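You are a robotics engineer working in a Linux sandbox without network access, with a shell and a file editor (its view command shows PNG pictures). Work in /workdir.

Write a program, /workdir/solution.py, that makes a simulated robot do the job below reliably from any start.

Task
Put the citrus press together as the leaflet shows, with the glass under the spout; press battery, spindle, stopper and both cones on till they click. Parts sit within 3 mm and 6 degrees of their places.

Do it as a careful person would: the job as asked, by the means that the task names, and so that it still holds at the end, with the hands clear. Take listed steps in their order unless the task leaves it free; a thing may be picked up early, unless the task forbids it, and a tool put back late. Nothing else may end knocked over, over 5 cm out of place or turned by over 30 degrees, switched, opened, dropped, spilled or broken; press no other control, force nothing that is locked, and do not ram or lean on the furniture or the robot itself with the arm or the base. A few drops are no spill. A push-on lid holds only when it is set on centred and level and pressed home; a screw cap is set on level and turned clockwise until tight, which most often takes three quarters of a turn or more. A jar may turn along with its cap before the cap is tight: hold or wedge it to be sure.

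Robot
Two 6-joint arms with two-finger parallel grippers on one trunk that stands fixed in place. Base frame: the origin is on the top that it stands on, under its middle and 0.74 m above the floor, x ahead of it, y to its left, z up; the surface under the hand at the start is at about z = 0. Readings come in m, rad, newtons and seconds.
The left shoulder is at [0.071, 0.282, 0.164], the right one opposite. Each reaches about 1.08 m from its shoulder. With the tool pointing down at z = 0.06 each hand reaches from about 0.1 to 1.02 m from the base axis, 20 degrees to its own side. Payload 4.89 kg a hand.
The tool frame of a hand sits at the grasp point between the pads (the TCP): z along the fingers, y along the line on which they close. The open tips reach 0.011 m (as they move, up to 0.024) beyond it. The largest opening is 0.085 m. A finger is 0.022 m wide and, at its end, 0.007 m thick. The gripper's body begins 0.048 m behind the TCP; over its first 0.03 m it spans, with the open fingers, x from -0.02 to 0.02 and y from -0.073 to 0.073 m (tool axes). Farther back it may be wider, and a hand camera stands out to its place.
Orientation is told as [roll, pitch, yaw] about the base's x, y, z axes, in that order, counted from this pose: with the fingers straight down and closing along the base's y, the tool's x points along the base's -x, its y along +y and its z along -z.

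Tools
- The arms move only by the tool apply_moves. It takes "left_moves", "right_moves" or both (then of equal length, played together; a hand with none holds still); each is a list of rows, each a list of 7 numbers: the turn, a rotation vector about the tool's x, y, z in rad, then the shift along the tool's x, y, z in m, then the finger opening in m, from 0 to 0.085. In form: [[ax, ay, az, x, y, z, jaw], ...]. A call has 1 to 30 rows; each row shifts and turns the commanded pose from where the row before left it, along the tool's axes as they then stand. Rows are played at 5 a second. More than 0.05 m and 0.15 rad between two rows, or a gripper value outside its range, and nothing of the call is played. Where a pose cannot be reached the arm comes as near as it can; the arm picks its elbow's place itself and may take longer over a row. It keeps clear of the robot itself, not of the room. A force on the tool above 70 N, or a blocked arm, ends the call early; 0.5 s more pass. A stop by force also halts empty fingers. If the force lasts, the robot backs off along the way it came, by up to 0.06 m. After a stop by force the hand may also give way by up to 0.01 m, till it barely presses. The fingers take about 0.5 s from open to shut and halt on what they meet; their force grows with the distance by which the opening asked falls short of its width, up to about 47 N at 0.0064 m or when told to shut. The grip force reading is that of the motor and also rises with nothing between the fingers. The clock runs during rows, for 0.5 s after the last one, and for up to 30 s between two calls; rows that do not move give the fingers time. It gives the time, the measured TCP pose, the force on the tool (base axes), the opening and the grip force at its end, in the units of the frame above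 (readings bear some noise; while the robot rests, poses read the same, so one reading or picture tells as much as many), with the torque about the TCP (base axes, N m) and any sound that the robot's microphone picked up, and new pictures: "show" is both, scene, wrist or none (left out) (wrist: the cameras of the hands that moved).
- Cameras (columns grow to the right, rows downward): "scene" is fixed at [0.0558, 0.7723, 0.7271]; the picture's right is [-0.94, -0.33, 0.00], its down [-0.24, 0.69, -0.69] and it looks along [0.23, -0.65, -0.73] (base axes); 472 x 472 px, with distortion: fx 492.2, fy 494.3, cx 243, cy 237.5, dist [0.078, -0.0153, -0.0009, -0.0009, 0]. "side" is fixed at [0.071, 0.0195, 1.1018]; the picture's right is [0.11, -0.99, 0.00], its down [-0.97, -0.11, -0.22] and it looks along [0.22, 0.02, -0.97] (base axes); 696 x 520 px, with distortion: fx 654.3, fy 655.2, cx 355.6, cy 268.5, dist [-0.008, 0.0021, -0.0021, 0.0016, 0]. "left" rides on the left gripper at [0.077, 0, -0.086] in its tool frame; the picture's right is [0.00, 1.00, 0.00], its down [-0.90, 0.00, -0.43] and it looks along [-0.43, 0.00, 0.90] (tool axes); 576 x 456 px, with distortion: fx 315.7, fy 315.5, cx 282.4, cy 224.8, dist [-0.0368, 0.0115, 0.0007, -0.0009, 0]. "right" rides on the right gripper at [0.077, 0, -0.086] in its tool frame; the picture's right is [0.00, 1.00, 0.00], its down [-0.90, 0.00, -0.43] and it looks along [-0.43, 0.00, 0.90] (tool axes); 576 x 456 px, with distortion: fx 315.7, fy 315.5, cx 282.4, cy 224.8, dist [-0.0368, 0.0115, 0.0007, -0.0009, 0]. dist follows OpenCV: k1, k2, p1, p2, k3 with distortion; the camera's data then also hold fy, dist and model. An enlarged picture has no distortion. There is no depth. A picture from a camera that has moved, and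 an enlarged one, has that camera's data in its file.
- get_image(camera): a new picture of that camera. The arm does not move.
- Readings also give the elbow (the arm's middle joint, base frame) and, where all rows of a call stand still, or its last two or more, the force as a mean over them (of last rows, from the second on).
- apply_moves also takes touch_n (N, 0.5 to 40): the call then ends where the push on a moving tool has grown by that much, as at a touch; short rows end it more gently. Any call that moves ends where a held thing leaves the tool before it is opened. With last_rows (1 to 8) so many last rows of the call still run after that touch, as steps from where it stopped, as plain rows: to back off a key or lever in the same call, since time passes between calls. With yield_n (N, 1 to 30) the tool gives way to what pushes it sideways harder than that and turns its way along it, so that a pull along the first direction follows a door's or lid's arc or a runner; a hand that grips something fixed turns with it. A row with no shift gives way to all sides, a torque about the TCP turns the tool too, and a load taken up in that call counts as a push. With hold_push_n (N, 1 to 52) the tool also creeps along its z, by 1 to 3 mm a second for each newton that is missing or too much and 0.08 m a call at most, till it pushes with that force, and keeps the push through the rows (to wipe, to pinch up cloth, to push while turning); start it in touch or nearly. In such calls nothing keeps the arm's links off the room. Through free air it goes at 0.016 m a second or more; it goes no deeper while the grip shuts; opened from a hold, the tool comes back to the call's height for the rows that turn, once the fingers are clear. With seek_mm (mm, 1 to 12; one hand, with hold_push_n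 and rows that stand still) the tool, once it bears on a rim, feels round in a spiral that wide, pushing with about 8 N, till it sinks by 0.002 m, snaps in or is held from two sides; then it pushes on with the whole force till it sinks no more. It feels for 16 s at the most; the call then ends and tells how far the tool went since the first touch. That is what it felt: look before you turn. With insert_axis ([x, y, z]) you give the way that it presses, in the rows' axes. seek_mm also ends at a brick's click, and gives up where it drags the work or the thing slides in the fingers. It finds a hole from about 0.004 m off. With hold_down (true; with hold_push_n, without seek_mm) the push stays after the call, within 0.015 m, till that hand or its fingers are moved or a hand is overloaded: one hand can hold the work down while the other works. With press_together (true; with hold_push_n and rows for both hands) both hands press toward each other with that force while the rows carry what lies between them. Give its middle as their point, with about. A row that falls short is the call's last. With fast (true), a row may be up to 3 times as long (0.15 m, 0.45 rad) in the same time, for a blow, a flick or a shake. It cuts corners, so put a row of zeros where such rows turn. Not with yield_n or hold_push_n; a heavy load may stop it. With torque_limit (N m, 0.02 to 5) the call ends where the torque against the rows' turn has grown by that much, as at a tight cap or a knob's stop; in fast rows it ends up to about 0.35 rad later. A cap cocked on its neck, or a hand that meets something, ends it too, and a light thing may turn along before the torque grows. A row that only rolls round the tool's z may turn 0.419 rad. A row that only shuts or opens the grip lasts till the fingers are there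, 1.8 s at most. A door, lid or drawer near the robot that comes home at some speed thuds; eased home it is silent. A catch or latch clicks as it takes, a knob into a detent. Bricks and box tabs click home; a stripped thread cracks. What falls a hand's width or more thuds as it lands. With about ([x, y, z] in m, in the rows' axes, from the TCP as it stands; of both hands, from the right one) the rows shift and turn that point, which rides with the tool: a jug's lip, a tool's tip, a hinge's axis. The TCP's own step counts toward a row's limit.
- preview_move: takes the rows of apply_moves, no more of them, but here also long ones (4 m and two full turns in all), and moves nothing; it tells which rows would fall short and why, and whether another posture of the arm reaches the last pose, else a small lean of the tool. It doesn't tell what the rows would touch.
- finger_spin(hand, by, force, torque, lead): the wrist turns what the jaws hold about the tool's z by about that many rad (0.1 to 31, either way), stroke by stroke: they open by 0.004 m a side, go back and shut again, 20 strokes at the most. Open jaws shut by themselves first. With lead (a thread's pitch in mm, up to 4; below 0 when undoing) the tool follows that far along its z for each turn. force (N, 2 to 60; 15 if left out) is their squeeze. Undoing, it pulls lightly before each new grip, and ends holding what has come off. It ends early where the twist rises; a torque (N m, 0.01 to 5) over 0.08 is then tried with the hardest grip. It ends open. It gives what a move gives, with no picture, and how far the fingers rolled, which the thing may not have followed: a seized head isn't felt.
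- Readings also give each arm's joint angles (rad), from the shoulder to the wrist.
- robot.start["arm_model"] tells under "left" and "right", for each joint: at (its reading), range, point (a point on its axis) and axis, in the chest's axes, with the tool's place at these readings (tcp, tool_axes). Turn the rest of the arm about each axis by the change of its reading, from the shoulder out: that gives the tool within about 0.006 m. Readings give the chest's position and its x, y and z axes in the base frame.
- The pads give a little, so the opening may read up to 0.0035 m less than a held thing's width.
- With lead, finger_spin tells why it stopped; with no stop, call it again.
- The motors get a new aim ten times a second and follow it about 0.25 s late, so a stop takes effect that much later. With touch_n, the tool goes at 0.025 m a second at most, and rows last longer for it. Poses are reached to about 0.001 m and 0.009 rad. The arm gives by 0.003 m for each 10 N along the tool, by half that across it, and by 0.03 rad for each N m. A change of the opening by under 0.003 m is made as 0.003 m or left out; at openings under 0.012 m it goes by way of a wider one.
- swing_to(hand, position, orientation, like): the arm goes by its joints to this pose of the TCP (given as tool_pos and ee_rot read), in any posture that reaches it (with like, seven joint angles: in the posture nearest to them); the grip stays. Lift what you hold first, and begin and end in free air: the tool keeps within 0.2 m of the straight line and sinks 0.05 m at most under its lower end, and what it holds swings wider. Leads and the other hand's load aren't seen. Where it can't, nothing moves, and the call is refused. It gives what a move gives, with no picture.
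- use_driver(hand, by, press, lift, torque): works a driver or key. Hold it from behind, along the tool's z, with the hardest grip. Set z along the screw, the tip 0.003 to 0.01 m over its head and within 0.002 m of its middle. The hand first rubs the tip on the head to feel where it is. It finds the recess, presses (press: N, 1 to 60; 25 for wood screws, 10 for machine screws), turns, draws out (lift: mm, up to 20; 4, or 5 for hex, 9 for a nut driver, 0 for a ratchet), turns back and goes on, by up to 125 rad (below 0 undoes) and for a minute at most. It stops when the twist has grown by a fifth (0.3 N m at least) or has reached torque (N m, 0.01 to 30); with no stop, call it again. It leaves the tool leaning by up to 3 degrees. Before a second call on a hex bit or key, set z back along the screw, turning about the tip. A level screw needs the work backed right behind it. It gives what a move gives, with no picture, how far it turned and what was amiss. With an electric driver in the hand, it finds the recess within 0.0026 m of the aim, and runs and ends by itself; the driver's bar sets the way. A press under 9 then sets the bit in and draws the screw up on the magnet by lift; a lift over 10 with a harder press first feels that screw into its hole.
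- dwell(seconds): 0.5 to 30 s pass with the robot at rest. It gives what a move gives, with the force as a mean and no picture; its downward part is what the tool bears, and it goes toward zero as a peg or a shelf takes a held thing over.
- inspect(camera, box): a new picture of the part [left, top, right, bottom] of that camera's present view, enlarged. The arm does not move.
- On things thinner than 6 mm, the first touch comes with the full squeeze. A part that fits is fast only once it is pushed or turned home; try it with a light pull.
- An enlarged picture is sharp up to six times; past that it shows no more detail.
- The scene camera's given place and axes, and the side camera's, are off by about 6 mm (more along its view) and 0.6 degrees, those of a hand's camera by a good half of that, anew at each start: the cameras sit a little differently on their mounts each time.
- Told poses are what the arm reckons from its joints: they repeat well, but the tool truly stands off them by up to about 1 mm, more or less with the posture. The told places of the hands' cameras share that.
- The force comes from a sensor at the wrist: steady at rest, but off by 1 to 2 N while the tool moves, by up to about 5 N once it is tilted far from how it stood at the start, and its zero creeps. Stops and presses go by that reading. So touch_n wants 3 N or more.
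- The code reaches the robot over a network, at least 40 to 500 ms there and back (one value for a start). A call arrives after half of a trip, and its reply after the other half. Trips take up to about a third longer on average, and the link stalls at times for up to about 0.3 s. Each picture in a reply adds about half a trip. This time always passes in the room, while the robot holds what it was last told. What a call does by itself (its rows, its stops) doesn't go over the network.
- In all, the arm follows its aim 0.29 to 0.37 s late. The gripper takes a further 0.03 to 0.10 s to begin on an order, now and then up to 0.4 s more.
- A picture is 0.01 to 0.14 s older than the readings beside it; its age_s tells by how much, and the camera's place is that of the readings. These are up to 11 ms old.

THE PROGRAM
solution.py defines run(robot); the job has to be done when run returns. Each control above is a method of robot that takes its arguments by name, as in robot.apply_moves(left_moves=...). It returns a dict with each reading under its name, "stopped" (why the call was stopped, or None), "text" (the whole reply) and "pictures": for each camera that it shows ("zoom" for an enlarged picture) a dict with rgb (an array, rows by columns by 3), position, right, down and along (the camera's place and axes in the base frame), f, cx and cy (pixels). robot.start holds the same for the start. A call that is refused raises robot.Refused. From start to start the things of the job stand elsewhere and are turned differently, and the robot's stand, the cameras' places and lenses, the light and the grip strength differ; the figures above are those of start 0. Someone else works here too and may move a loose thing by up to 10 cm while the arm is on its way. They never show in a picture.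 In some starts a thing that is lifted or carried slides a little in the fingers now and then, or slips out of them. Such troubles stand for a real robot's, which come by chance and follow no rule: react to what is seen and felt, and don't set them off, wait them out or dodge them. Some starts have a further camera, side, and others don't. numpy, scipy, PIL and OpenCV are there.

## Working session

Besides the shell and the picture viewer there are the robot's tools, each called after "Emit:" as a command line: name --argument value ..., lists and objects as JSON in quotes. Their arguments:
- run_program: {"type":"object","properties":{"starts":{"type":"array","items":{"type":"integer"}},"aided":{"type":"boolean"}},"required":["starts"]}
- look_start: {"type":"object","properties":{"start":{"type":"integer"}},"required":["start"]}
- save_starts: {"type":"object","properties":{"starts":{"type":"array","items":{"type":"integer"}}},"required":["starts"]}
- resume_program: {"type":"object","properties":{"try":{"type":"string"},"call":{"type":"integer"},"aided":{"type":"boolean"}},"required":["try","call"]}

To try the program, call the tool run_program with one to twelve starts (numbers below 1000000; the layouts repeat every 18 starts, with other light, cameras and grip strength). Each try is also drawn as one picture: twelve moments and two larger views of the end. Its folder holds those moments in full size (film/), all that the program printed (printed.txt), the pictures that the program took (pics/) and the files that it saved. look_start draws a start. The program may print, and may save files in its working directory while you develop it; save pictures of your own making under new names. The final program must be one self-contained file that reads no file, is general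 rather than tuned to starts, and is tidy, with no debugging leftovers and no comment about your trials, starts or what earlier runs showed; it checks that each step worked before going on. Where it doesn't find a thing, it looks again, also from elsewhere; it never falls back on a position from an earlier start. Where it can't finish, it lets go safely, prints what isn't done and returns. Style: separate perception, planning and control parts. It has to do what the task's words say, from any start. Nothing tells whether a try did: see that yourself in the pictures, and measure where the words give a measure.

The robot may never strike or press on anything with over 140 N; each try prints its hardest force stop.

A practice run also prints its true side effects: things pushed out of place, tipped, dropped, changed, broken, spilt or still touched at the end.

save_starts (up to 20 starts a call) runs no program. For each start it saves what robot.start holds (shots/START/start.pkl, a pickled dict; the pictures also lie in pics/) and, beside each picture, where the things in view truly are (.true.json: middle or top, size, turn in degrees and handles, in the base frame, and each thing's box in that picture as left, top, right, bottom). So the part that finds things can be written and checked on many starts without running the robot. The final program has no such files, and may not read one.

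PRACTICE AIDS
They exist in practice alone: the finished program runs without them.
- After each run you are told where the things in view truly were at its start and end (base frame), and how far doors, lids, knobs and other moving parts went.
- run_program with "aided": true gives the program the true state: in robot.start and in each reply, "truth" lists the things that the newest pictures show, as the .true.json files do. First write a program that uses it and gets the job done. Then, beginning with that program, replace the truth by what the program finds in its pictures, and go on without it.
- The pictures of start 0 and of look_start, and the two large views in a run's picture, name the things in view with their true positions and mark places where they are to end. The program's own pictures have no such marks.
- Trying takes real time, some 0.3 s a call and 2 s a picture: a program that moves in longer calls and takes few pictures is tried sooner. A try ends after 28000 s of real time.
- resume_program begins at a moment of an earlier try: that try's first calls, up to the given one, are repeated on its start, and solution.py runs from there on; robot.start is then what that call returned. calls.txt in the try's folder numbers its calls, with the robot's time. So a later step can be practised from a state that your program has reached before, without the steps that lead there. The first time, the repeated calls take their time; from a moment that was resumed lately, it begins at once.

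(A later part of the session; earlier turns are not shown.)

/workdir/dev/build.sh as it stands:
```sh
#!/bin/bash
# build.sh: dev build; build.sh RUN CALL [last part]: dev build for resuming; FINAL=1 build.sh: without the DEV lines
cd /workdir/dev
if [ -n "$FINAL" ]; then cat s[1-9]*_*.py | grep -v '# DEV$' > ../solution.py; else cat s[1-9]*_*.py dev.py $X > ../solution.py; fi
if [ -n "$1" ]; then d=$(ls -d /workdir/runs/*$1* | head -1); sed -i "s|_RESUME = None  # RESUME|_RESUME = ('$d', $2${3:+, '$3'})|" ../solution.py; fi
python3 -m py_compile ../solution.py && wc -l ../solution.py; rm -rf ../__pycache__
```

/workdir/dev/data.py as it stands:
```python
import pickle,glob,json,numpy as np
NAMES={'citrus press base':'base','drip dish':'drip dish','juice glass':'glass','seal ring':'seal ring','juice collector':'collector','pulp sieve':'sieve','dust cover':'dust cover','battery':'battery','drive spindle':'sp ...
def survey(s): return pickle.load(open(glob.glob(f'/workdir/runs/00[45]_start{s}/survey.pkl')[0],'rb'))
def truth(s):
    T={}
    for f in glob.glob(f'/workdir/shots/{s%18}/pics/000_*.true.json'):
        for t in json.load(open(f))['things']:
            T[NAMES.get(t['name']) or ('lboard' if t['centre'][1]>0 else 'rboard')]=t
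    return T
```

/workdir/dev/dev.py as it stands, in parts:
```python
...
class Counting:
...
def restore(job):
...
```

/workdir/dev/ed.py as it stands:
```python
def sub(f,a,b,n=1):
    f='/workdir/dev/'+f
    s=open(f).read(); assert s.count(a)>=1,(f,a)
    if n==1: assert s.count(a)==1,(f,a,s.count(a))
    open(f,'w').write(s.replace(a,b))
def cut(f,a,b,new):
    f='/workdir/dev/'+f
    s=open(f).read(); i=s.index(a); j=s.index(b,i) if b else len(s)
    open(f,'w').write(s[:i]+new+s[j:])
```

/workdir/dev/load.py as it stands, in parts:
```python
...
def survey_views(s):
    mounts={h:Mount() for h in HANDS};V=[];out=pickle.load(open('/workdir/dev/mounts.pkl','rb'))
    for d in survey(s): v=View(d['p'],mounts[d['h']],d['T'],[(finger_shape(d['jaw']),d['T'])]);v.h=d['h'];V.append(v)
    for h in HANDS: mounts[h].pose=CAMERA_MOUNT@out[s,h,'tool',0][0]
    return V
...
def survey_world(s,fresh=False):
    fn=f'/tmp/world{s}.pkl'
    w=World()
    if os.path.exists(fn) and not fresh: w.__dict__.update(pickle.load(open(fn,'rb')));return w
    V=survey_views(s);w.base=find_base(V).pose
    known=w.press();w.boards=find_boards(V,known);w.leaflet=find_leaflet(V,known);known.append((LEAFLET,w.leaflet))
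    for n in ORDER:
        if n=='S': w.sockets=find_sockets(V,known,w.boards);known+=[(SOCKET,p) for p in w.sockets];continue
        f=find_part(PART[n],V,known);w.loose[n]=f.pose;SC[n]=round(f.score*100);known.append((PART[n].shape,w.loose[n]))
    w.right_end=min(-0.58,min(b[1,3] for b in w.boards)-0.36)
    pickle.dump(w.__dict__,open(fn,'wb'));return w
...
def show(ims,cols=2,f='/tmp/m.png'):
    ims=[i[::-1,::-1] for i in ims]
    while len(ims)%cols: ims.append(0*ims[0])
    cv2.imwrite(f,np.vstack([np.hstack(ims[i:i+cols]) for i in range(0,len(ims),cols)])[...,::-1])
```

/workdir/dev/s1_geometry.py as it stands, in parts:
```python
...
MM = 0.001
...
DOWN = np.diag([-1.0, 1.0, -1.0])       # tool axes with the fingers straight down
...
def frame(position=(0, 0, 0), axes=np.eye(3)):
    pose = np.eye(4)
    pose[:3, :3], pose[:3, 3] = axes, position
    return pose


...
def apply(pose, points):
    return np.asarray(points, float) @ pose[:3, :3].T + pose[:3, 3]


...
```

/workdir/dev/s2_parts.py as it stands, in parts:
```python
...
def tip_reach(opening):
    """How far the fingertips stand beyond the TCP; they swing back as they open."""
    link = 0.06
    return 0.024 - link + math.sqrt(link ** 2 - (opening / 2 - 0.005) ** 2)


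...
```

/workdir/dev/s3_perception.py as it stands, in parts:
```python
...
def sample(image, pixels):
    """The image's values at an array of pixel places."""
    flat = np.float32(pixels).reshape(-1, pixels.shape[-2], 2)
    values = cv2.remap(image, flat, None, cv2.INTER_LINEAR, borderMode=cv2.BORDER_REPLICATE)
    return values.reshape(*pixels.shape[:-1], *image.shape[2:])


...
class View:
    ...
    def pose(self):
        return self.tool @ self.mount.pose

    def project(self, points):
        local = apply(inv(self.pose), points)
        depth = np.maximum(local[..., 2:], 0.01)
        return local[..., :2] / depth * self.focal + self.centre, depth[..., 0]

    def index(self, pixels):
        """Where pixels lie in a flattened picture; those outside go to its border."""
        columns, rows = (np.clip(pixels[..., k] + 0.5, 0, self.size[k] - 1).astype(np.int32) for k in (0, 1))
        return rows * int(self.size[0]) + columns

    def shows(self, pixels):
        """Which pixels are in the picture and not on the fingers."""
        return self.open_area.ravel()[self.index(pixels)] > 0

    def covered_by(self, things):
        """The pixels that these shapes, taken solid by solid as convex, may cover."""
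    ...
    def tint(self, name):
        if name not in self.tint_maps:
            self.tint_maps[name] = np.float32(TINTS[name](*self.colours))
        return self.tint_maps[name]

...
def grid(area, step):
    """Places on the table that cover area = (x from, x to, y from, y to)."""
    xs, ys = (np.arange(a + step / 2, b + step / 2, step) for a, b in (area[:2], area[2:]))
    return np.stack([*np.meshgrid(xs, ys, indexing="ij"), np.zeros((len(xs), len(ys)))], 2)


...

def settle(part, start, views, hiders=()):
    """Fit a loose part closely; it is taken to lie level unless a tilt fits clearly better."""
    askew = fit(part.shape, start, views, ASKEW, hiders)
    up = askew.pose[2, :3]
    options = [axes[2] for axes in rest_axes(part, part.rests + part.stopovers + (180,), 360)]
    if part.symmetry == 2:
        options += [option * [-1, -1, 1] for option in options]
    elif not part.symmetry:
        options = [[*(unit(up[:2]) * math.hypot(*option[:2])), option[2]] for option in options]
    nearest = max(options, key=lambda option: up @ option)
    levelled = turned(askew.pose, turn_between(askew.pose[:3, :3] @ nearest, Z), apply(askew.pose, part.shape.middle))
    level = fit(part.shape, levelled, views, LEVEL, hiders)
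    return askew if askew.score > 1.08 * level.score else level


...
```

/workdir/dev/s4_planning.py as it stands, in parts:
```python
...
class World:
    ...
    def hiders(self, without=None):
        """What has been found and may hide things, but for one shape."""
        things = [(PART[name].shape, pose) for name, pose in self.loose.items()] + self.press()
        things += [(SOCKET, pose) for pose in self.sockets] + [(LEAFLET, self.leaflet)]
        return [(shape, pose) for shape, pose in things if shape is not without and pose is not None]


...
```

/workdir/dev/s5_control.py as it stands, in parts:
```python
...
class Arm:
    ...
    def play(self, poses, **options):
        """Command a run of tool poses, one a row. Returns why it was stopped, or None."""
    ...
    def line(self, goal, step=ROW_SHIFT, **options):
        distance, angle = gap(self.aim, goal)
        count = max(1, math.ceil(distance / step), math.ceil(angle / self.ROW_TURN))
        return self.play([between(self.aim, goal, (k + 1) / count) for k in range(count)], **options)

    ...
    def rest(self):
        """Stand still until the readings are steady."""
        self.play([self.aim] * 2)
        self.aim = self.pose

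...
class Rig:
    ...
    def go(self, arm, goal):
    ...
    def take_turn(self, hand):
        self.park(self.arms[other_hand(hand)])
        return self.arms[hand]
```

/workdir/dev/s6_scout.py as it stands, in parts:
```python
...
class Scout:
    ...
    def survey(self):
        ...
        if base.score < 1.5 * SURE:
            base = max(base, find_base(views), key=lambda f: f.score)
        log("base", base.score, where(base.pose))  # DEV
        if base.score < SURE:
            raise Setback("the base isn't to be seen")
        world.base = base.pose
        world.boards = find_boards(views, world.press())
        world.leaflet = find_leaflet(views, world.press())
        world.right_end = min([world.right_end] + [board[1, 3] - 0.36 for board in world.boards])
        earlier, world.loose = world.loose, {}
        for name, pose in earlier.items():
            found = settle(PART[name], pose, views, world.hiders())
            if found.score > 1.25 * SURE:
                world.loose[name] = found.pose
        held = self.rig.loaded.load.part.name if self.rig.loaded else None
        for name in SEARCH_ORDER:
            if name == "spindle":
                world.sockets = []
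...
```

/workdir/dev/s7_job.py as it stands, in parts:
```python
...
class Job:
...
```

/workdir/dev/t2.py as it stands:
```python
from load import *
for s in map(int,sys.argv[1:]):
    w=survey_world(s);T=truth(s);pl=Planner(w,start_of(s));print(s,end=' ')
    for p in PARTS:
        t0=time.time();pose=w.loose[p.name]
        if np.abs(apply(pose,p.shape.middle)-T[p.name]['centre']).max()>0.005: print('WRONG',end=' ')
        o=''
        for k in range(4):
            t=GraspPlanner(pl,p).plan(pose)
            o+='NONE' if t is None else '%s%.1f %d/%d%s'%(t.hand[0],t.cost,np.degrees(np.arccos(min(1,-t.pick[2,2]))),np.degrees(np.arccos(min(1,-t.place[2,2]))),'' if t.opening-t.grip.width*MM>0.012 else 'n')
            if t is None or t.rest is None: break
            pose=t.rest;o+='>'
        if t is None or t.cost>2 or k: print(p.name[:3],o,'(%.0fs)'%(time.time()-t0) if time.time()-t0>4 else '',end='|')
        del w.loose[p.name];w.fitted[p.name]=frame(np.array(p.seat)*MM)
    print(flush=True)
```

View /tmp/m.png

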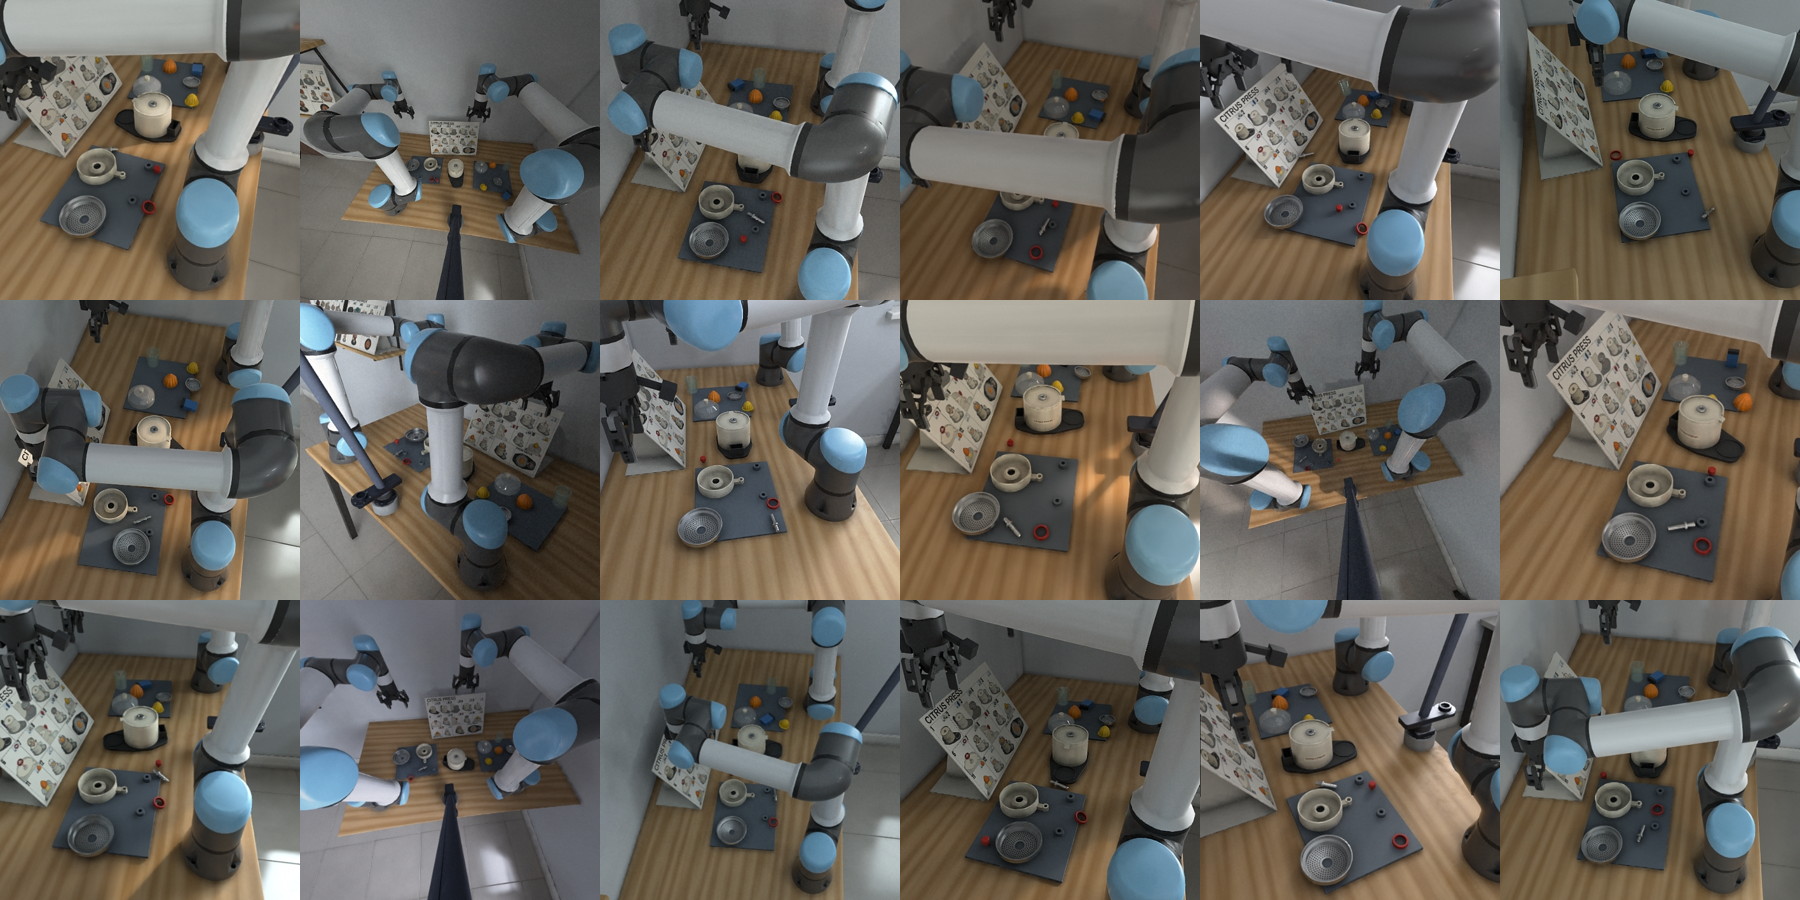

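```bash
cd /workdir/dev && cat > /tmp/c.py <<'EOF'
from load import *
ims=[]
for s in range(18,36):
    w=survey_world(s);V=survey_views(s)
    P=grid((0.14,0.56,-0.95,-0.45),0.01);wood=np.zeros(P.shape[:2]);seen=wood.copy();rgb=np.zeros(P.shape);
    for v in V:
        px=v.project(P)[0];ok=v.shows(px)&(v.covered_by(w.hiders()).flat[v.index(px)]==0)
        wood+=ok*(sample(v.tint('plain'),px)<0.5);seen+=ok;rgb+=sample(v.rgb,px)*ok[...,None]
    share=wood.sum(0)/np.maximum(seen.sum(0),1);ys=P[0,:,1]
    good=(share>0.85)&(seen.sum(0)>=8)
    print(s,'%.3f'%w.right_end,'wood to %.3f'%ys[good].min(),'seen to %.3f'%ys[seen.sum(0)>=8].min(),'board',round(min(b[1,3] for b in w.boards),3))
    ims.append(cv2.resize(np.uint8(rgb/np.maximum(seen,1)[...,None]),None,fx=5,fy=5,interpolation=0))
show(ims,6)
EOF
./r /tmp/c.py
```

```text
18 -0.619 wood to -0.685 seen to -0.695 board -0.259
19 -0.618 wood to -0.685 seen to -0.705 board -0.258
20 -0.738 wood to -0.705 seen to -0.705 board -0.378
21 -0.738 wood to -0.685 seen to -0.685 board -0.378
22 -0.737 wood to -0.705 seen to -0.705 board -0.377
23 -0.787 wood to -0.695 seen to -0.695 board -0.427
24 -0.637 wood to -0.685 seen to -0.685 board -0.277
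25 -0.737 wood to -0.695 seen to -0.695 board -0.377
26 -0.587 wood to -0.635 seen to -0.695 board -0.227
27 -0.715 wood to -0.695 seen to -0.695 board -0.355
28 -0.737 wood to -0.685 seen to -0.685 board -0.377
29 -0.737 wood to -0.695 seen to -0.695 board -0.377
30 -0.642 wood to -0.685 seen to -0.695 board -0.282
31 -0.742 wood to -0.685 seen to -0.685 board -0.382
32 -0.737 wood to -0.685 seen to -0.685 board -0.377
33 -0.745 wood to -0.685 seen to -0.685 board -0.385
34 -0.725 wood to -0.695 seen to -0.695 board -0.365
35 -0.637 wood to -0.685 seen to -0.685 board -0.277
```

View /tmp/m.png

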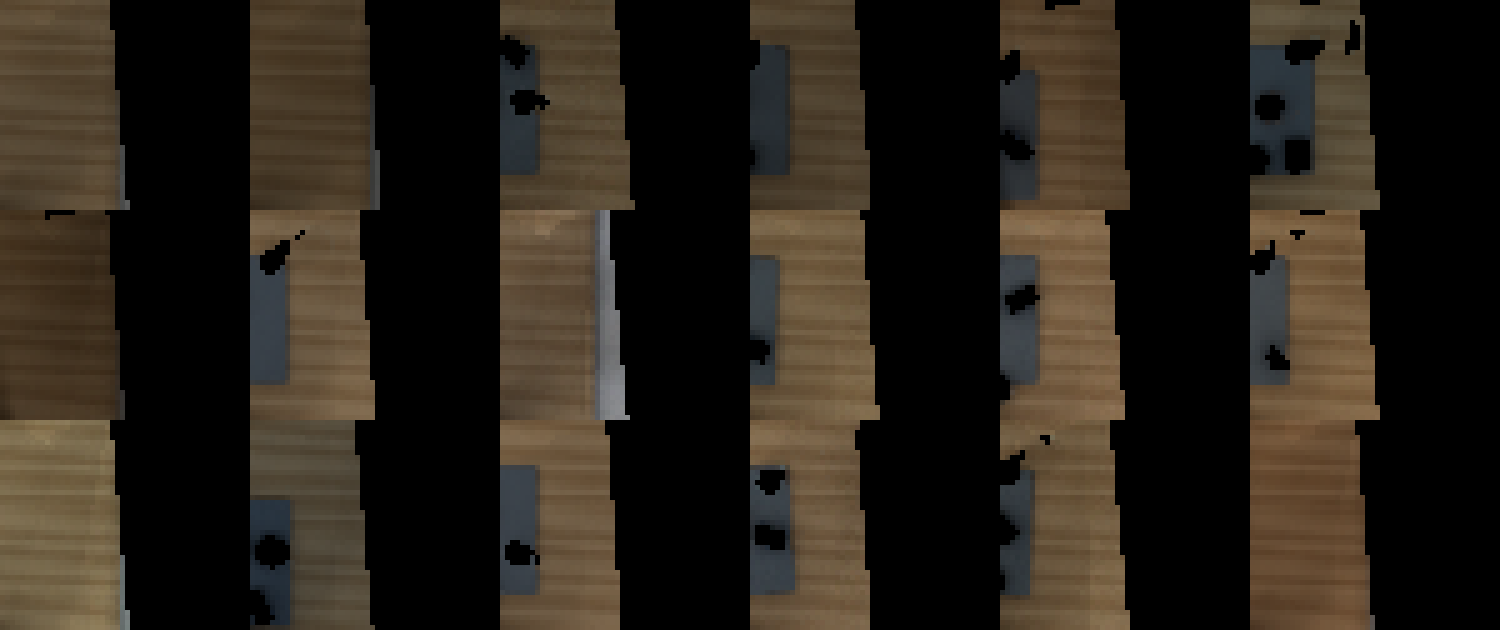

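```bash
cd /workdir/dev && python3 - <<'EOF'
from ed import *
sub('s3_perception.py','''def settle(''','''def find_right_end(views):
    """How far to the right the table's wood is seen to go."""
    places = grid((0.2, 0.56, -0.9, -0.5), 0.01)
    wood, seen = np.zeros((2, places.shape[1]))
    for view in views:
        pixels = view.project(places)[0]
        seen += view.shows(pixels).sum(0)
        wood += (view.shows(pixels) & (sample(view.tint("plain"), pixels) < 0.5)).sum(0)
    return places[0, (seen >= 8) & (wood > 0.85 * seen), 1].min(initial=-0.5)


def settle(''')
sub('s6_scout.py','''        world.right_end = min([world.right_end] + [board[1, 3] - 0.36 for board in world.boards])
''','''        world.right_end = min([world.right_end, find_right_end(views) + 0.012]
                              + [board[1, 3] - 0.36 for board in world.boards])
''')
sub('load.py',"w.right_end=min(-0.58,","w.right_end=min(-0.58,find_right_end(V)+0.012,")
EOF
cat > /tmp/c.py <<'EOF'
from load import *
for s in range(18,36):
    w=survey_world(s);V=survey_views(s);e=find_right_end(V);w.right_end=min(w.right_end,e+0.012);print(s,round(e,3),end='; ');pickle.dump(w.__dict__,open(f'/tmp/world{s}.pkl','wb'))
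EOF
./r /tmp/c.py; ./r t2.py 19; ./build.sh
```

```text
18 -0.685; 19 -0.685; 20 -0.705; 21 -0.675; 22 -0.695; 23 -0.695; 24 -0.685; 25 -0.685; 26 -0.635; 27 -0.695; 28 -0.685; 29 -0.695; 30 -0.685; 31 -0.675; 32 -0.675; 33 -0.675; 34 -0.695; 35 -0.685; 19 bat r2.6 51/29 |dri r2.8 0/0 |spi l11.1 15/3>r6.6 45/50 (17s)|
2265 ../solution.py
```

Emit:
run_program --starts '[47,48]'

```text
start 47: the program ran to its end; ended at 672 s after 377 calls; force stops 0; side effects: none; picture: runs/019_start47/film.png
truly, at the start (base frame, m): citrus press base middle [0.297, -0.076, 0.053], turned 158.0 degrees; drip dish middle [0.243, -0.37, 0.015], turned -127.0 degrees; juice glass middle [0.455, -0.466, 0.044], turned 130.0 degrees; seal ring middle [0.243, 0.276, 0.013], turned 138.0 degrees; juice collector middle [0.38, 0.15, 0.025], turned -179.0 degrees; pulp sieve middle [0.4, 0.305, 0.022], turned -108.0 degrees; dust cover middle [0.402, -0.291, 0.039], turned -90.0 degrees; battery middle [0.27, -0.489, 0.04], turned -90.0 degrees; drive spindle middle [0.298, 0.243, 0.016], turned 23.0 degrees; spout stopper middle [0.257, 0.062, 0.02], turned -90.0 degrees; small cone middle [0.305, -0.242, 0.027], turned 92.0 degrees; large cone middle [0.204, -0.265, 0.03], turned -136.0 degrees; citrus press leaflet middle [0.587, -0.107, 0.133], turned -91.0 degrees; citrus press parts board middle [0.338, 0.204, 0.011], turned -89.0 degrees; citrus press parts board middle [0.34, -0.377, 0.004], turned -90.0 degrees
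truly, at the end (base frame, m): citrus press base middle [0.297, -0.076, 0.053], turned 158.0 degrees; drip dish middle [0.225, -0.046, 0.019], turned 10.0 degrees; juice glass middle [0.224, -0.046, 0.051], turned 160.0 degrees; seal ring middle [0.317, -0.084, 0.105], turned -33.0 degrees; juice collector middle [0.303, -0.078, 0.117], turned 156.0 degrees; pulp sieve middle [0.317, -0.086, 0.134], turned -159.0 degrees; dust cover middle [0.318, -0.086, 0.168], turned -56.0 degrees; battery middle [0.387, -0.113, 0.047], turned -22.0 degrees; drive spindle middle [0.317, -0.084, 0.119], turned -7.0 degrees; spout stopper middle [0.245, -0.052, 0.115], turned -132.0 degrees; small cone middle [0.317, -0.084, 0.145], turned 114.0 degrees; large cone middle [0.317, -0.084, 0.153], turned -128.0 degrees
spindle: it has slid in the fingers
The press is put together.

start 48: the program ran to its end; ended at 1248 s after 555 calls; force stops 0; side effects: none; picture: runs/019_start48/film.png
truly, at the start (base frame, m): citrus press base middle [0.322, 0.004, 0.053], turned 15.0 degrees; drip dish middle [0.243, -0.271, 0.015], turned -90.0 degrees; juice glass middle [0.442, -0.341, 0.044], turned 95.0 degrees; seal ring middle [0.207, 0.288, 0.01], turned 104.0 degrees; juice collector middle [0.38, 0.254, 0.025], turned 179.0 degrees; pulp sieve middle [0.37, 0.423, 0.022], turned -59.0 degrees; dust cover middle [0.396, -0.193, 0.039], turned -87.0 degrees; battery middle [0.343, -0.361, 0.018], turned -139.0 degrees; drive spindle middle [0.213, 0.184, 0.014], turned -163.0 degrees; spout stopper middle [0.225, 0.13, 0.012], turned 13.0 degrees; small cone middle [0.262, -0.188, 0.027], turned -87.0 degrees; large cone middle [0.365, -0.296, 0.032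], turned -87.0 degrees; citrus press leaflet middle [0.611, 0.116, 0.133], turned -94.0 degrees; citrus press parts board middle [0.339, 0.31, 0.011], turned -91.0 degrees; citrus press parts board middle [0.339, -0.282, 0.004], turned -87.0 degrees
truly, at the end (base frame, m): citrus press base middle [0.322, 0.004, 0.053], turned 15.0 degrees; drip dish middle [0.399, 0.025, 0.019], turned -73.0 degrees; juice glass middle [0.399, 0.025, 0.051], turned 153.0 degrees; seal ring middle [0.124, -0.663, 0.005], turned -99.0 degrees; juice collector middle [0.38, 0.254, 0.025], turned 179.0 degrees; pulp sieve middle [0.37, 0.423, 0.022], turned -59.0 degrees; dust cover middle [0.396, -0.193, 0.039], turned -87.0 degrees; battery middle [0.229, -0.022, 0.047], turned -164.0 degrees; drive spindle middle [0.302, -0.001, 0.119], turned -18.0 degrees; spout stopper middle [0.225, 0.13, 0.012], turned 13.0 degrees; small cone middle [0.262, -0.188, 0.027], turned -87.0 degrees; large cone middle [0.365, -0.296, 0.032], turned -87.0 degrees
seal ring: it isn't in its seat
seal ring: it isn't to be seen
seal ring: it isn't to be seen
seal ring: it isn't to be seen
seal ring: it isn't to be seen
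seal ring: it isn't to be seen
seal ring: it isn't to be seen
seal ring: it isn't where it was
seal ring: it isn't where it was
seal ring: it isn't where it was
Not put on: seal ring, collector, stopper, sieve, small cone, large cone, dust cover
```

```bash
cd /workdir && sed -n '/===== spindle/,$p' runs/019_start47/log.txt | grep -v "@\|base 0\.[4-9]" | cut -c1-130; sed -n '/===== seal/,$p' runs/019_start48/log.txt | grep -v "@" | head -32 | cut -c1-130
```

```text
 129   242 ===== spindle
 136   263 close look 0.73 [269.  230.3  17.7] tilt 96.0 yaw -144.6 d[-0.6 -0.2 -0.7] r[0.  0.  0.1]
 136   263 plan left 6.5 w10 open 25 tilt 46/50 seat
 139   273 pre-grasp 0.72 d[-0.9 -0.4  0.1] r[ 0. -0. -0.]
 146   286 in hand 0.44 67 d[ 0.7 -0.4 -0. ] r[ 0.2 -0.1 -0.2]
 148   288 SETBACK it has slid in the fingers
 148   288 new plan left 2.3 w10 open 25 tilt 46/50 seat
 151   290 in hand 0.50 67 d[ 0.1  0.3 -0.2] r[-0.3  0.1  0.3]
 154   294 in hand 0.57 68 d[ 0.1  0.  -0.2] r[-0.2  0.   0.2]
 156   298 touch at [-0.5   0.12  0.56] force [0.1 3.  1.5]
 157   300 press 15 at [-0.2   0.32  0.36] force [0.4 2.1 1.9] False
 158   302 press 25 at [ 0.2   0.22 -6.74] force [-2.2  3.9 24.7] True
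 160   305 ===== seal ring
 167   324 close look 0.72 [242.9 276.3   8.4] tilt 0.0 yaw -0.0 d[-0.8  0.1  0.6] r[ 0. -0. -0.]
 167   324 plan right 2.6 w9 open 21 tilt 0/0 seat
 170   327 pre-grasp 0.76 d[-0.2 -0.3 -0.1] r[ 0. -0. -0.]
 177   340 in hand 0.79 90 d[-0.3 -0.1  0.3] r[ 0.  -0.1 -0. ]
 180   343 in hand 0.78 91 d[-0.1 -0.   0.2] r[ 0.  -0.2 -0. ]
 182   347 touch at [-0.34  1.61 10.52] force [-0.3  0.9 -0.1]
 199   370 seated 0.68 [-0.5  0.1 99.7] tilt 0.3 yaw -0.0
 199   370 ===== collector
 205   381 close look 0.77 [395.7 149.8   8.6] tilt 0.0 yaw -179.0 d[-0.7  0.5  0.1] r[0.  0.  0.1]
 205   381 plan right 0.6 w3 open 20 tilt 0/0 seat
 208   386 pre-grasp 0.79 d[0.4 0.3 0. ] r[0. 0. 0.]
 215   396 in hand 0.66 127 d[-0.1 -0.5  0.5] r[ 0.2 -0.  -0. ]
 218   400 in hand 0.67 132 d[ 0.  -0.1 -0.1] r[0.  0.1 0. ]
 220   403 touch at [ 0.24  0.01 -1.18] force [-0.3  0.5  0.2]
 228   413 seated 0.78 [-0.3 -0.2 99.3] tilt 0.1 yaw -1.0
 228   413 ===== stopper
 235   432 close look 0.85 [255.9  61.2   6.8] tilt 0.0 yaw -0.0 d[-1.1 -0.1 -0.9] r[ 0. -0. -0.]
 235   432 plan left 1.1 w20 open 35 tilt 0/0 seat
 238   439 pre-grasp 0.89 d[0.6 0.4 0.1] r[0. 0. 0.]
 245   448 in hand 0.85 47 d[-0.2 -0.1 -0.1] r[-0.  -0.2 -0. ]
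 245   448 collector 0.75 210 d[0.2 0.4 0.8] r[ 0.  -0.  -0.3]
 248   453 in hand 0.87 51 d[ 0.2 -0.  -0.3] r[-0.  -0.1 -0. ]
 248   453 collector 0.72 347 d[0.2 0.5 1.1] r[ 0.   0.  -0.3]
 250   456 touch at [ 0.08 -0.33  0.11] force [ 1.2 -0.2  1.5]
 251   458 press 15 at [ 0.18 -0.33  0.11] force [ 0.9 -0.4  1.9] False
 252   460 press 25 at [-0.22 -0.13 -1.09] force [ 0.3 -0.2  2.9] True
 254   463 ===== sieve
 260   472 close look 0.79 [399.3 304.3   8.2] tilt 0.0 yaw -0.0 d[-1.  -0.3  0.5] r[-0.  0. -0.]
 260   472 plan left 0.6 w3 open 20 tilt 0/0 seat
 263   476 pre-grasp 0.84 d[-0.8  0.2 -0.2] r[-0. -0. -0.]
 270   487 in hand 0.70 239 d[2.2 0.4 0.3] r[-0.3 -0.5 -0. ]
 270   487 collector 0.74 79 d[ 0.6 -0.7  0. ] r[-0.  -0.  -0.4]
 273   490 in hand 0.70 238 d[ 0.1  0.1 -0. ] r[-0.1  0.  -0. ]
 273   490 collector 0.71 148 d[ 0.7 -0.7 -0.1] r[ 0.  -0.  -0.4]
 275   494 touch at [-0.81  0.26 -1.45] force [0.1 0.  1.6]
 283   505 seated 0.71 [ -0.3   0.2 119.3] tilt 0.4 yaw 0.0
 283   505 ===== small cone
 290   520 close look 0.66 [ 305.  -242.2    8.7] tilt 0.0 yaw -0.0 d[0.2 0.2 0.4] r[ 0.  0. -0.]
 290   520 plan right 0.6 w42 open 57 tilt 0/0 seat
 293   526 pre-grasp 0.67 d[-0.   0.1 -0.1] r[ 0. -0.  0.]
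 300   536 in hand 0.58 82 d[-0.1  0.1  0.8] r[-0.1 -1.8  0. ]
 303   540 in hand 0.68 85 d[-0.4 -0.   0.4] r[ 0.2 -2.2  0. ]
 305   544 touch at [-0.53  0.08  0.46] force [0.2 0.5 1.5]
 306   546 press 15 at [-0.23  0.18  0.36] force [-0.1  0.3  3. ] False
 307   548 press 25 at [-0.33  0.38 -2.04] force [-0.1  0.5  1.6] True
 309   551 ===== large cone
 315   564 close look 0.64 [ 209.6 -264.4    5.4] tilt 14.2 yaw -0.5 d[-0.5  0.4 -0.3] r[0.8 2.  0.2]
 315   564 plan right 1.1 w57 open 72 tilt 11/24 seat
 318   571 pre-grasp 0.40 d[ 0.  -0.1 -0.1] r[-0.  0. -0.]
 325   580 in hand 0.55 58 d[ 0.5 -0.1  0.3] r[0.1 0.6 0. ]
 328   584 in hand 0.53 59 d[-0.1 -0.1  0. ] r[ 0.  -0.1  0. ]
 330   589 touch at [-0.81  0.85 -0.44] force [-0.5 -0.1 -0.3]
 331   590 press 15 at [-0.11  1.15 -2.14] force [-0.1  0.7  1.7] False
 332   592 press 25 at [-0.11  1.25 -2.14] force [-0.9  0.2  1.7] False
 333   594 press 34 at [ 0.39  1.35 -4.94] force [-1.3  2.5  1.6] False
 341   606 seated 0.33 [ -0.3   0.5 128. ] tilt 0.3 yaw 0.0
 345   618 fingertips 32 at [ 0.94  0.92 -4.36] [-2.2 -0.9 29.9] False
 346   620 fingertips 42 at [ 0.54  0.92 -5.36] [-7.5 -5.5 41.1] True
 347   621 ===== dust cover
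 353   632 close look 0.45 [ 401.9 -291.1    7.5] tilt 0.0 yaw 0.0 d[-0.1  0.5 -1.6] r[0. 0. 0.]
 353   632 plan right 0.5 w20 open 35 tilt 0/0 seat
 356   638 pre-grasp 0.47 d[ 0.8 -0.1  0. ] r[ 0. -0.  0.]
 363   648 in hand 0.32 122 d[-0.4 -0.1  0.5] r[0.2 0.2 0. ]
 363   648 sieve 0.58 272 d[ 0.9 -0.5  0. ] r[0. 0. 0.]
 366   652 in hand 0.38 126 d[-0.4 -0.1  0.1] r[ 0.2 -0.5  0. ]
 366   652 sieve 0.54 509 d[ 0.9 -0.4  0.2] r[-0.  0.  0.]
 368   656 touch at [ 0.04 -0.   -1.39] force [-0.1  0.3  1.2]
 376   667 seated 0.42 [ -1.6   1.4 136.4] tilt 0.3 yaw -0.0
 377   672 real time 618.88
 197   481 ===== seal ring
 204   498 close look 0.75 [208.5 288.    5.4] tilt 19.0 yaw 0.1 d[ 0.4 -0.1  0.3] r[0.1 0.9 0. ]
 204   498 plan left 6.9 w7 open 21 tilt 29/48 rest [ 330. -470.    0.] tilt 0.0 yaw 135.0
 207   506 pre-grasp 0.78 d[-0.2  0.3  0.1] r[-0.  -0.   0.1]
 214   521 in hand 0.69 74 d[ 0.6  0.9 -0.2] r[-0.3  1.1 -0.3]
 216   526 down at [ 0.14 -0.39  0.31] force [ 1.  -1.  -0.4]
 225   549 close look 0.75 [ 330.6 -470.     0.3] tilt 0.0 yaw 47.2 d[ 0.6  0.4 -0. ] r[ 0.1 -0.3 -0. ]
 225   549 plan right 3.2 w9 open 21 tilt 0/0 seat
 228   557 pre-grasp 0.74 d[ 0.2  0.1 -0.1] r[-0. -0. -0.]
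 235   571 in hand 0.79 91 d[ 0.4 -0.1  0.3] r[ 0.3 -0.1  0. ]
 235   571 base 0.69 160 d[-0.3  0.2 -0.4] r[ 0.   0.  -0.2]
 238   576 in hand 0.80 90 d[-0.1 -0.   0.1] r[ 0.2 -0.1  0. ]
 238   576 base 0.68 295 d[ 0.1 -0.1 -0.1] r[ 0.  0. -0.]
 240   581 touch at [-0.7   1.05 -0.14] force [-0.7 -0.2  0. ]
 245   588 base 0.68 163 d[ 0.  -0.1 -0.2] r[ 0.   0.  -0.1]
 257   611 base 0.80 270 d[-0.3 -0.2  0.2] r[0.  0.  0.2]
 257   611 seated 0.03 [  0.6   0.  101.1] tilt 0.3 yaw -0.0
 257   611 SETBACK it isn't in its seat
 266   628 search 0.14 [222.7 143.3   9.4] tilt 166.6 yaw 179.5
 266   628 SETBACK it isn't to be seen
 304   703 base 0.61 [301.7  -1.4  -0. ] tilt 0.0 yaw 15.5
 304   703 seal ring 0.11 [ 579.9 -327.2    5.3] tilt 13.5 yaw -0.3
 313   727 search 0.18 [468.5 142.8  12.5] tilt 27.5 yaw 0.4
 313   727 SETBACK it isn't to be seen
 351   804 base 0.63 [301.9  -1.2  -0.1] tilt 0.0 yaw 15.5
 351   804 seal ring 0.12 [ 190.8 -627.2   13.3] tilt 20.8 yaw -29.1
 360   829 search 0.14 [216.9 126.4  13.8] tilt 32.6 yaw 87.4
 360   829 SETBACK it isn't to be seen
 398   903 base 0.61 [301.6  -1.4  -0.2] tilt 0.0 yaw 15.5
 398   903 seal ring 0.12 [ 152.  -677.6   10.1] tilt 0.0 yaw 0.0
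 407   931 search 0.13 [216.8 125.   14.5] tilt 35.8 yaw 86.1
 407   931 SETBACK it isn't to be seen
```

```bash
cd /workdir && awk '$1>=236 && $1<=252' runs/019_start48/trace.txt | cut -c1-220; echo; awk '$1>=179 && $1<=194' runs/019_start47/trace.txt | cut -c1-220; python3 - <<'EOF'
from PIL import Image
import glob
fs=sorted(glob.glob('/workdir/runs/019_start48/v*ring_hover*')+glob.glob('/workdir/runs/019_start48/v*ring_centre*')+glob.glob('/workdir/runs/019_start48/v*ring_seated*'))[:4]+sorted(glob.glob('/workdir/runs/019_start47/v*ring_hover*')+glob.glob('/workdir/runs/019_start47/v*ring_centre*')+glob.glob('/workdir/runs/019_start47/v*ring_seated*'))[:4]
M=Image.new('RGB',(4*450,2*357))
for k,f in enumerate(fs): im=Image.open(f);im.thumbnail((450,357));M.paste(im,(k%4*450,k//4*357))
M.save('/tmp/m.png')
EOF
```

```text
236 right 8 {'touch_n': 6.0} jaw 0.0 open 8.0 grip 47 pos [287.9  12.8 186.6] err [ 0.61 -0.37 -0.39] F [ 0.4 -1.1 -0.5] 
237 right 2 {} jaw 0.0 open 8.0 grip 47 pos [287.9  12.7 186.7] err [ 0.61 -0.47 -0.29] F [ 0.4 -1.1 -0.6] 
239 right 2 {'touch_n': 6.0} jaw 0.0 open 8.0 grip 46 pos [287.   13.3 178.8] err [-0.4   0.25 -0.24] F [-0.2 -1.  -0.3] 
240 right 9 {'touch_n': 6} jaw 0.0 open 8.0 grip 46 pos [286.7  14.1 152.9] err [-0.7   1.05 -0.14] F [-0.7 -0.2  0. ] 
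241 right 2 {} jaw 13.2 open 12.4 grip 0 pos [285.6  15.  153.1] err [-1.8   1.95  0.06] F [-4.6  3.1  0.1] 
242 right 4 {} jaw 13.2 open 13.2 grip 0 pos [287.1  12.9 197.8] err [-0.83 -0.04 -0.23] F [-0.1 -0.3 -0.8] 
243 right 1 {} jaw 63.0 open 63.2 grip 0 pos [301.7  -1.3 184.7] err [-0.85  0.6   0.11] F [ 0.2 -0.6 -0.2] 
244 right 2 {} jaw 63.0 open 63.2 grip 0 pos [301.7  -1.3 184.7] err [-0.85  0.6   0.11] F [ 0.3 -0.7 -0.5] 
246 right 13 {'touch_n': 6.0} jaw 63.0 open 63.2 grip 0 pos [302.7  -2.6 124.8] err [ 0.1  -0.57  0.4 ] F [-0.5 -0.8  0.1] 
247 right 2 {} jaw 51.0 open 51.2 grip 0 pos [302.8  -2.6 124.7] err [ 0.2  -0.57  0.3 ] F [ 0.  -0.7 -0.7] 
248 right 2 {} jaw 45.0 open 45.1 grip 0 pos [302.8  -2.6 124.7] err [ 0.2  -0.57  0.3 ] F [ 0.1 -0.7 -0.4] 
249 right 2 {} jaw 39.0 open 39.7 grip 2 pos [303.9  -3.4 124.8] err [ 1.3  -1.37  0.4 ] F [ 3.  -2.9  0. ] 
250 right 2 {} jaw 51.0 open 51.7 grip 0 pos [302.5  -2.6 124.8] err [-0.1  -0.57  0.4 ] F [ 0.2 -1.1 -0.6] 
251 right 5 {} jaw 51.0 open 51.7 grip 0 pos [302.7  -2.5 184.9] err [ 0.1  -0.47  0.5 ] F [ 0.4 -1.1 -1.5] 
252 right 2 {} jaw 51.0 open 51.7 grip 0 pos [313.3   7.3 228.7] err [ 0.26 -0.34  0.22] F [ 0.4 -0.5 -0.3] 

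179 right 2 {} jaw 0.0 open 9.1 grip 41 pos [304.2 -68.1 185.7] err [ 0.47 -0.3   0.51] F [0.5 0.2 0.4] 
181 right 2 {'touch_n': 6.0} jaw 0.0 open 9.1 grip 41 pos [302.9 -67.9 177. ] err [-0.74 -0.09 -0.68] F [0.2 0.1 0.1] 
182 right 9 {'touch_n': 6} jaw 0.0 open 9.1 grip 41 pos [303.3 -66.2 162.2] err [-0.34  1.61 10.52] F [-0.3  0.9 -0.1] {'stopped': 'stopped in row 8 (right hand): touch'}
183 right 2 {} jaw 13.2 open 13.3 grip 0 pos [303.1 -66.5 162.9] err [-0.2 -0.3  0.7] F [-0.9  3.1  1.4] 
184 right 4 {} jaw 13.2 open 13.3 grip 0 pos [303.5 -68.2 207.7] err [ 0.13 -1.77  0.5 ] F [ 0.   0.  -0.6] 
185 right 1 {} jaw 63.0 open 63.5 grip 0 pos [317.  -85.2 185.1] err [-0.02 -0.71  0.54] F [ 0.4  0.2 -0.3] 
186 right 2 {} jaw 63.0 open 63.5 grip 0 pos [317.  -85.2 185.1] err [-0.02 -0.71  0.54] F [0.3 0.  0.1] 
188 right 13 {'touch_n': 6.0} jaw 63.0 open 63.5 grip 0 pos [317.3 -85.7 125.3] err [ 0.39 -1.01  0.42] F [ 0.6 -0.3  0.3] 
189 right 2 {} jaw 51.0 open 51.7 grip 0 pos [317.4 -85.8 125.3] err [ 0.49 -1.11  0.42] F [0.7 0.  0.1] 
190 right 2 {} jaw 45.0 open 44.8 grip 0 pos [317.3 -85.8 125.3] err [ 0.39 -1.11  0.42] F [ 0.5 -0.1  0.3] 
191 right 2 {} jaw 39.0 open 39.5 grip 0 pos [317.3 -85.8 125.3] err [ 0.39 -1.11  0.42] F [0.5 0.3 0.4] 
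192 right 2 {} jaw 51.0 open 51.7 grip 0 pos [317.3 -85.8 125.2] err [ 0.39 -1.11  0.32] F [ 0.6 -0.1  0.3] 
193 right 5 {} jaw 51.0 open 51.7 grip 0 pos [316.9 -85.5 185. ] err [-0.01 -0.81  0.12] F [-0.2  0.4  0.4] 
194 right 1 {} jaw 51.0 open 51.7 grip 0 pos [327.7 -76.  229.4] err [ 0.29 -1.04  0.44] F [-0.7  0.6 -0.1] 
```

View /tmp/m.png

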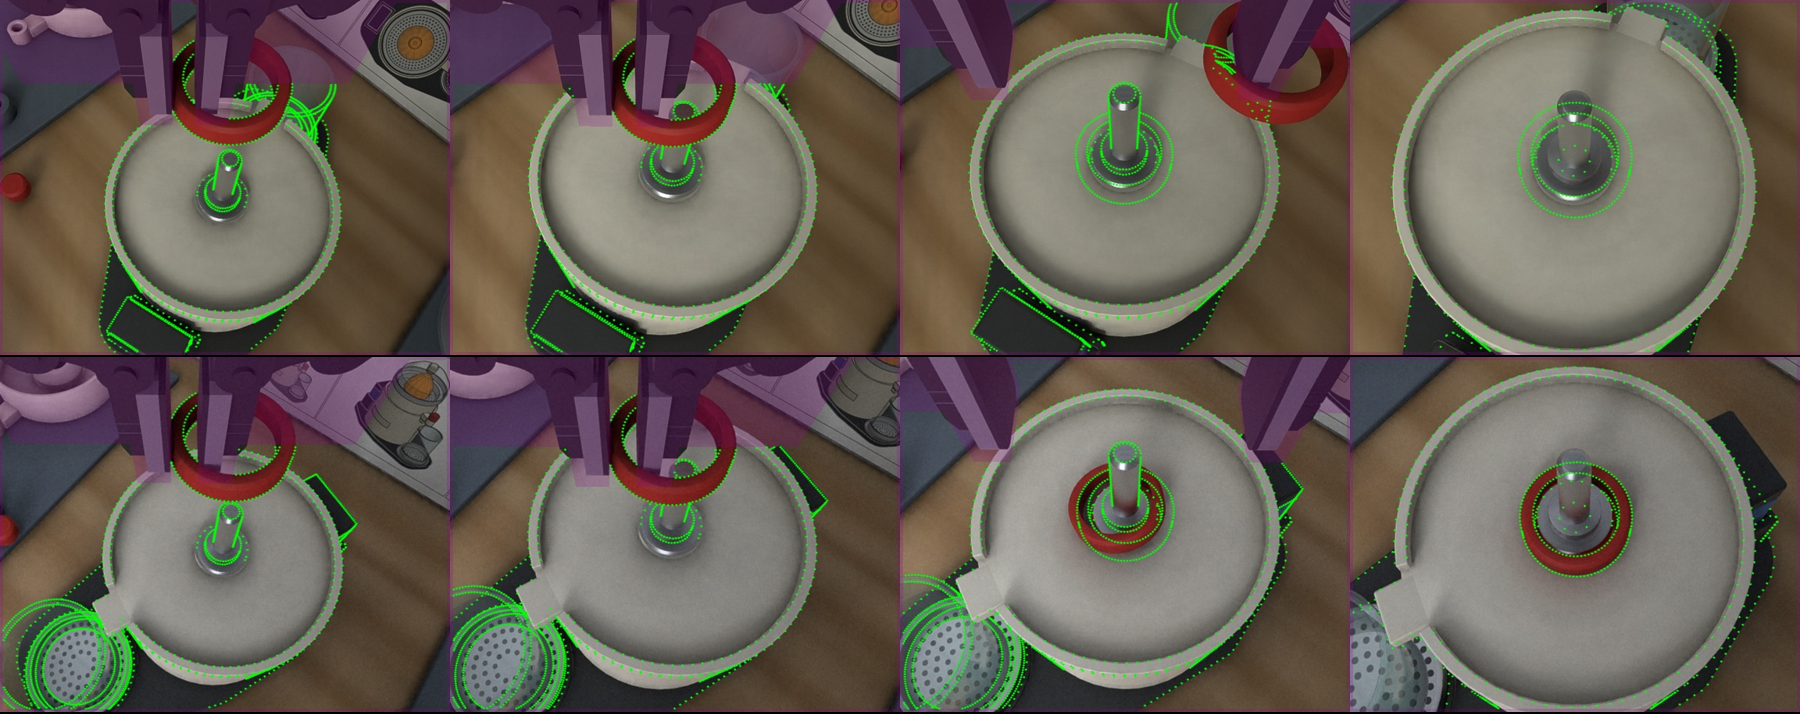

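```bash
cd /workdir && cat > dev/x1.py <<'EOF'

def run(robot):
    robot = Counting(robot); job = Job(robot); restore(job); w = job.world
    arm = job.rig.take_turn("right"); arm.jaw = 0.0
    top = apply(w.base, np.array([0, 0, 0.150]))
    axes = DOWN
    def at(side, depth): return frame(top + side * MM * Y + (tip_reach(0) - depth * MM) * Z, axes)
    job.rig.go(arm, at(-30, -40)); arm.rest()
    for sign in (-1, 1):
        arm.line(at(30 * sign, -20))
        for depth in ((4, 10, 16, 22, 28, 34, 40) if sign < 0 else (4, 22)):
            arm.line(at(32 * sign, depth)); arm.rest(); f0 = arm.force.copy()
            s = 14 + depth * 0.35
            arm.line(at(s * sign, depth))
            while s > 8:
                s -= 1.0; arm.play([at(s * sign, depth)] * 3)
                if abs(arm.force - f0)[1] > 1.2: break
            print(sign, depth, "asked %.1f" % s, "is %.1f" % (sign * (arm.pose[1, 3] - top[1]) / MM), arm.force - f0)
            arm.line(at(32 * sign, depth))
        arm.line(at(30 * sign, -20))
EOF
X=x1.py dev/build.sh 019_start47 160
```

```text
2285 ../solution.py
```

Emit:
resume_program --try "019_start47" --call 160

```text
start 47: the program ran to its end; ended at 417 s after 94 calls; force stops 0; side effects: none; picture: runs/020_start47/film.png
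truly, at the start (base frame, m): citrus press base middle [0.297, -0.076, 0.053], turned 158.0 degrees; drip dish middle [0.243, -0.37, 0.015], turned -127.0 degrees; juice glass middle [0.455, -0.466, 0.044], turned 130.0 degrees; seal ring middle [0.243, 0.276, 0.013], turned 138.0 degrees; juice collector middle [0.38, 0.15, 0.025], turned -179.0 degrees; pulp sieve middle [0.4, 0.305, 0.022], turned -108.0 degrees; dust cover middle [0.402, -0.291, 0.039], turned -90.0 degrees; battery middle [0.27, -0.489, 0.04], turned -90.0 degrees; drive spindle middle [0.298, 0.243, 0.016], turned 23.0 degrees; spout stopper middle [0.257, 0.062, 0.02], turned -90.0 degrees; small cone middle [0.305, -0.242, 0.027], turned 92.0 degrees; large cone middle [0.204, -0.265, 0.03], turned -136.0 degrees; citrus press leaflet middle [0.587, -0.107, 0.133], turned -91.0 degrees; citrus press parts board middle [0.338, 0.204, 0.011], turned -89.0 degrees; citrus press parts board middle [0.34, -0.377, 0.004], turned -90.0 degrees
truly, at the end (base frame, m): citrus press base middle [0.297, -0.076, 0.053], turned 158.0 degrees; drip dish middle [0.225, -0.046, 0.019], turned 10.0 degrees; juice glass middle [0.224, -0.046, 0.051], turned 160.0 degrees; seal ring middle [0.243, 0.276, 0.013], turned 138.0 degrees; juice collector middle [0.38, 0.149, 0.025], turned -179.0 degrees; pulp sieve middle [0.4, 0.305, 0.022], turned -108.0 degrees; dust cover middle [0.402, -0.291, 0.039], turned -90.0 degrees; battery middle [0.387, -0.113, 0.047], turned -22.0 degrees; drive spindle middle [0.317, -0.084, 0.119], turned -7.0 degrees; spout stopper middle [0.257, 0.061, 0.02], turned -90.0 degrees; small cone middle [0.305, -0.242, 0.027], turned 92.0 degrees; large cone middle [0.204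, -0.265, 0.03], turned -136.0 degrees; citrus press leaflet middle [0.587, -0.107, 0.133], turned -91.0 degrees; citrus press parts board middle [0.337, 0.204, 0.011], turned -89.0 degrees; citrus press parts board middle [0.34, -0.377, 0.004], turned -90.0 degrees
-1 4 asked 9.4 is 10.1 [ 0.5 -3.   0. ]
-1 10 asked 15.5 is 16.2 [ 0.5 -3.1  0.6]
-1 16 asked 15.6 is 16.7 [ 0.6 -4.2  0.2]
-1 22 asked 15.7 is 16.9 [ 0.5 -3.4  0.3]
-1 28 asked 16.8 is 17.0 [-0.3 -2.9 -0.2]
-1 34 asked 16.9 is 17.9 [ 0.2 -4.1 -0.3]
-1 40 asked 21.0 is 21.2 [-0.3 -2.4  0.4]
1 4 asked 10.4 is 11.1 [-0.7  2.3 -0.4]
1 22 asked 16.7 is 17.8 [0.3 2.8 0.1]
```

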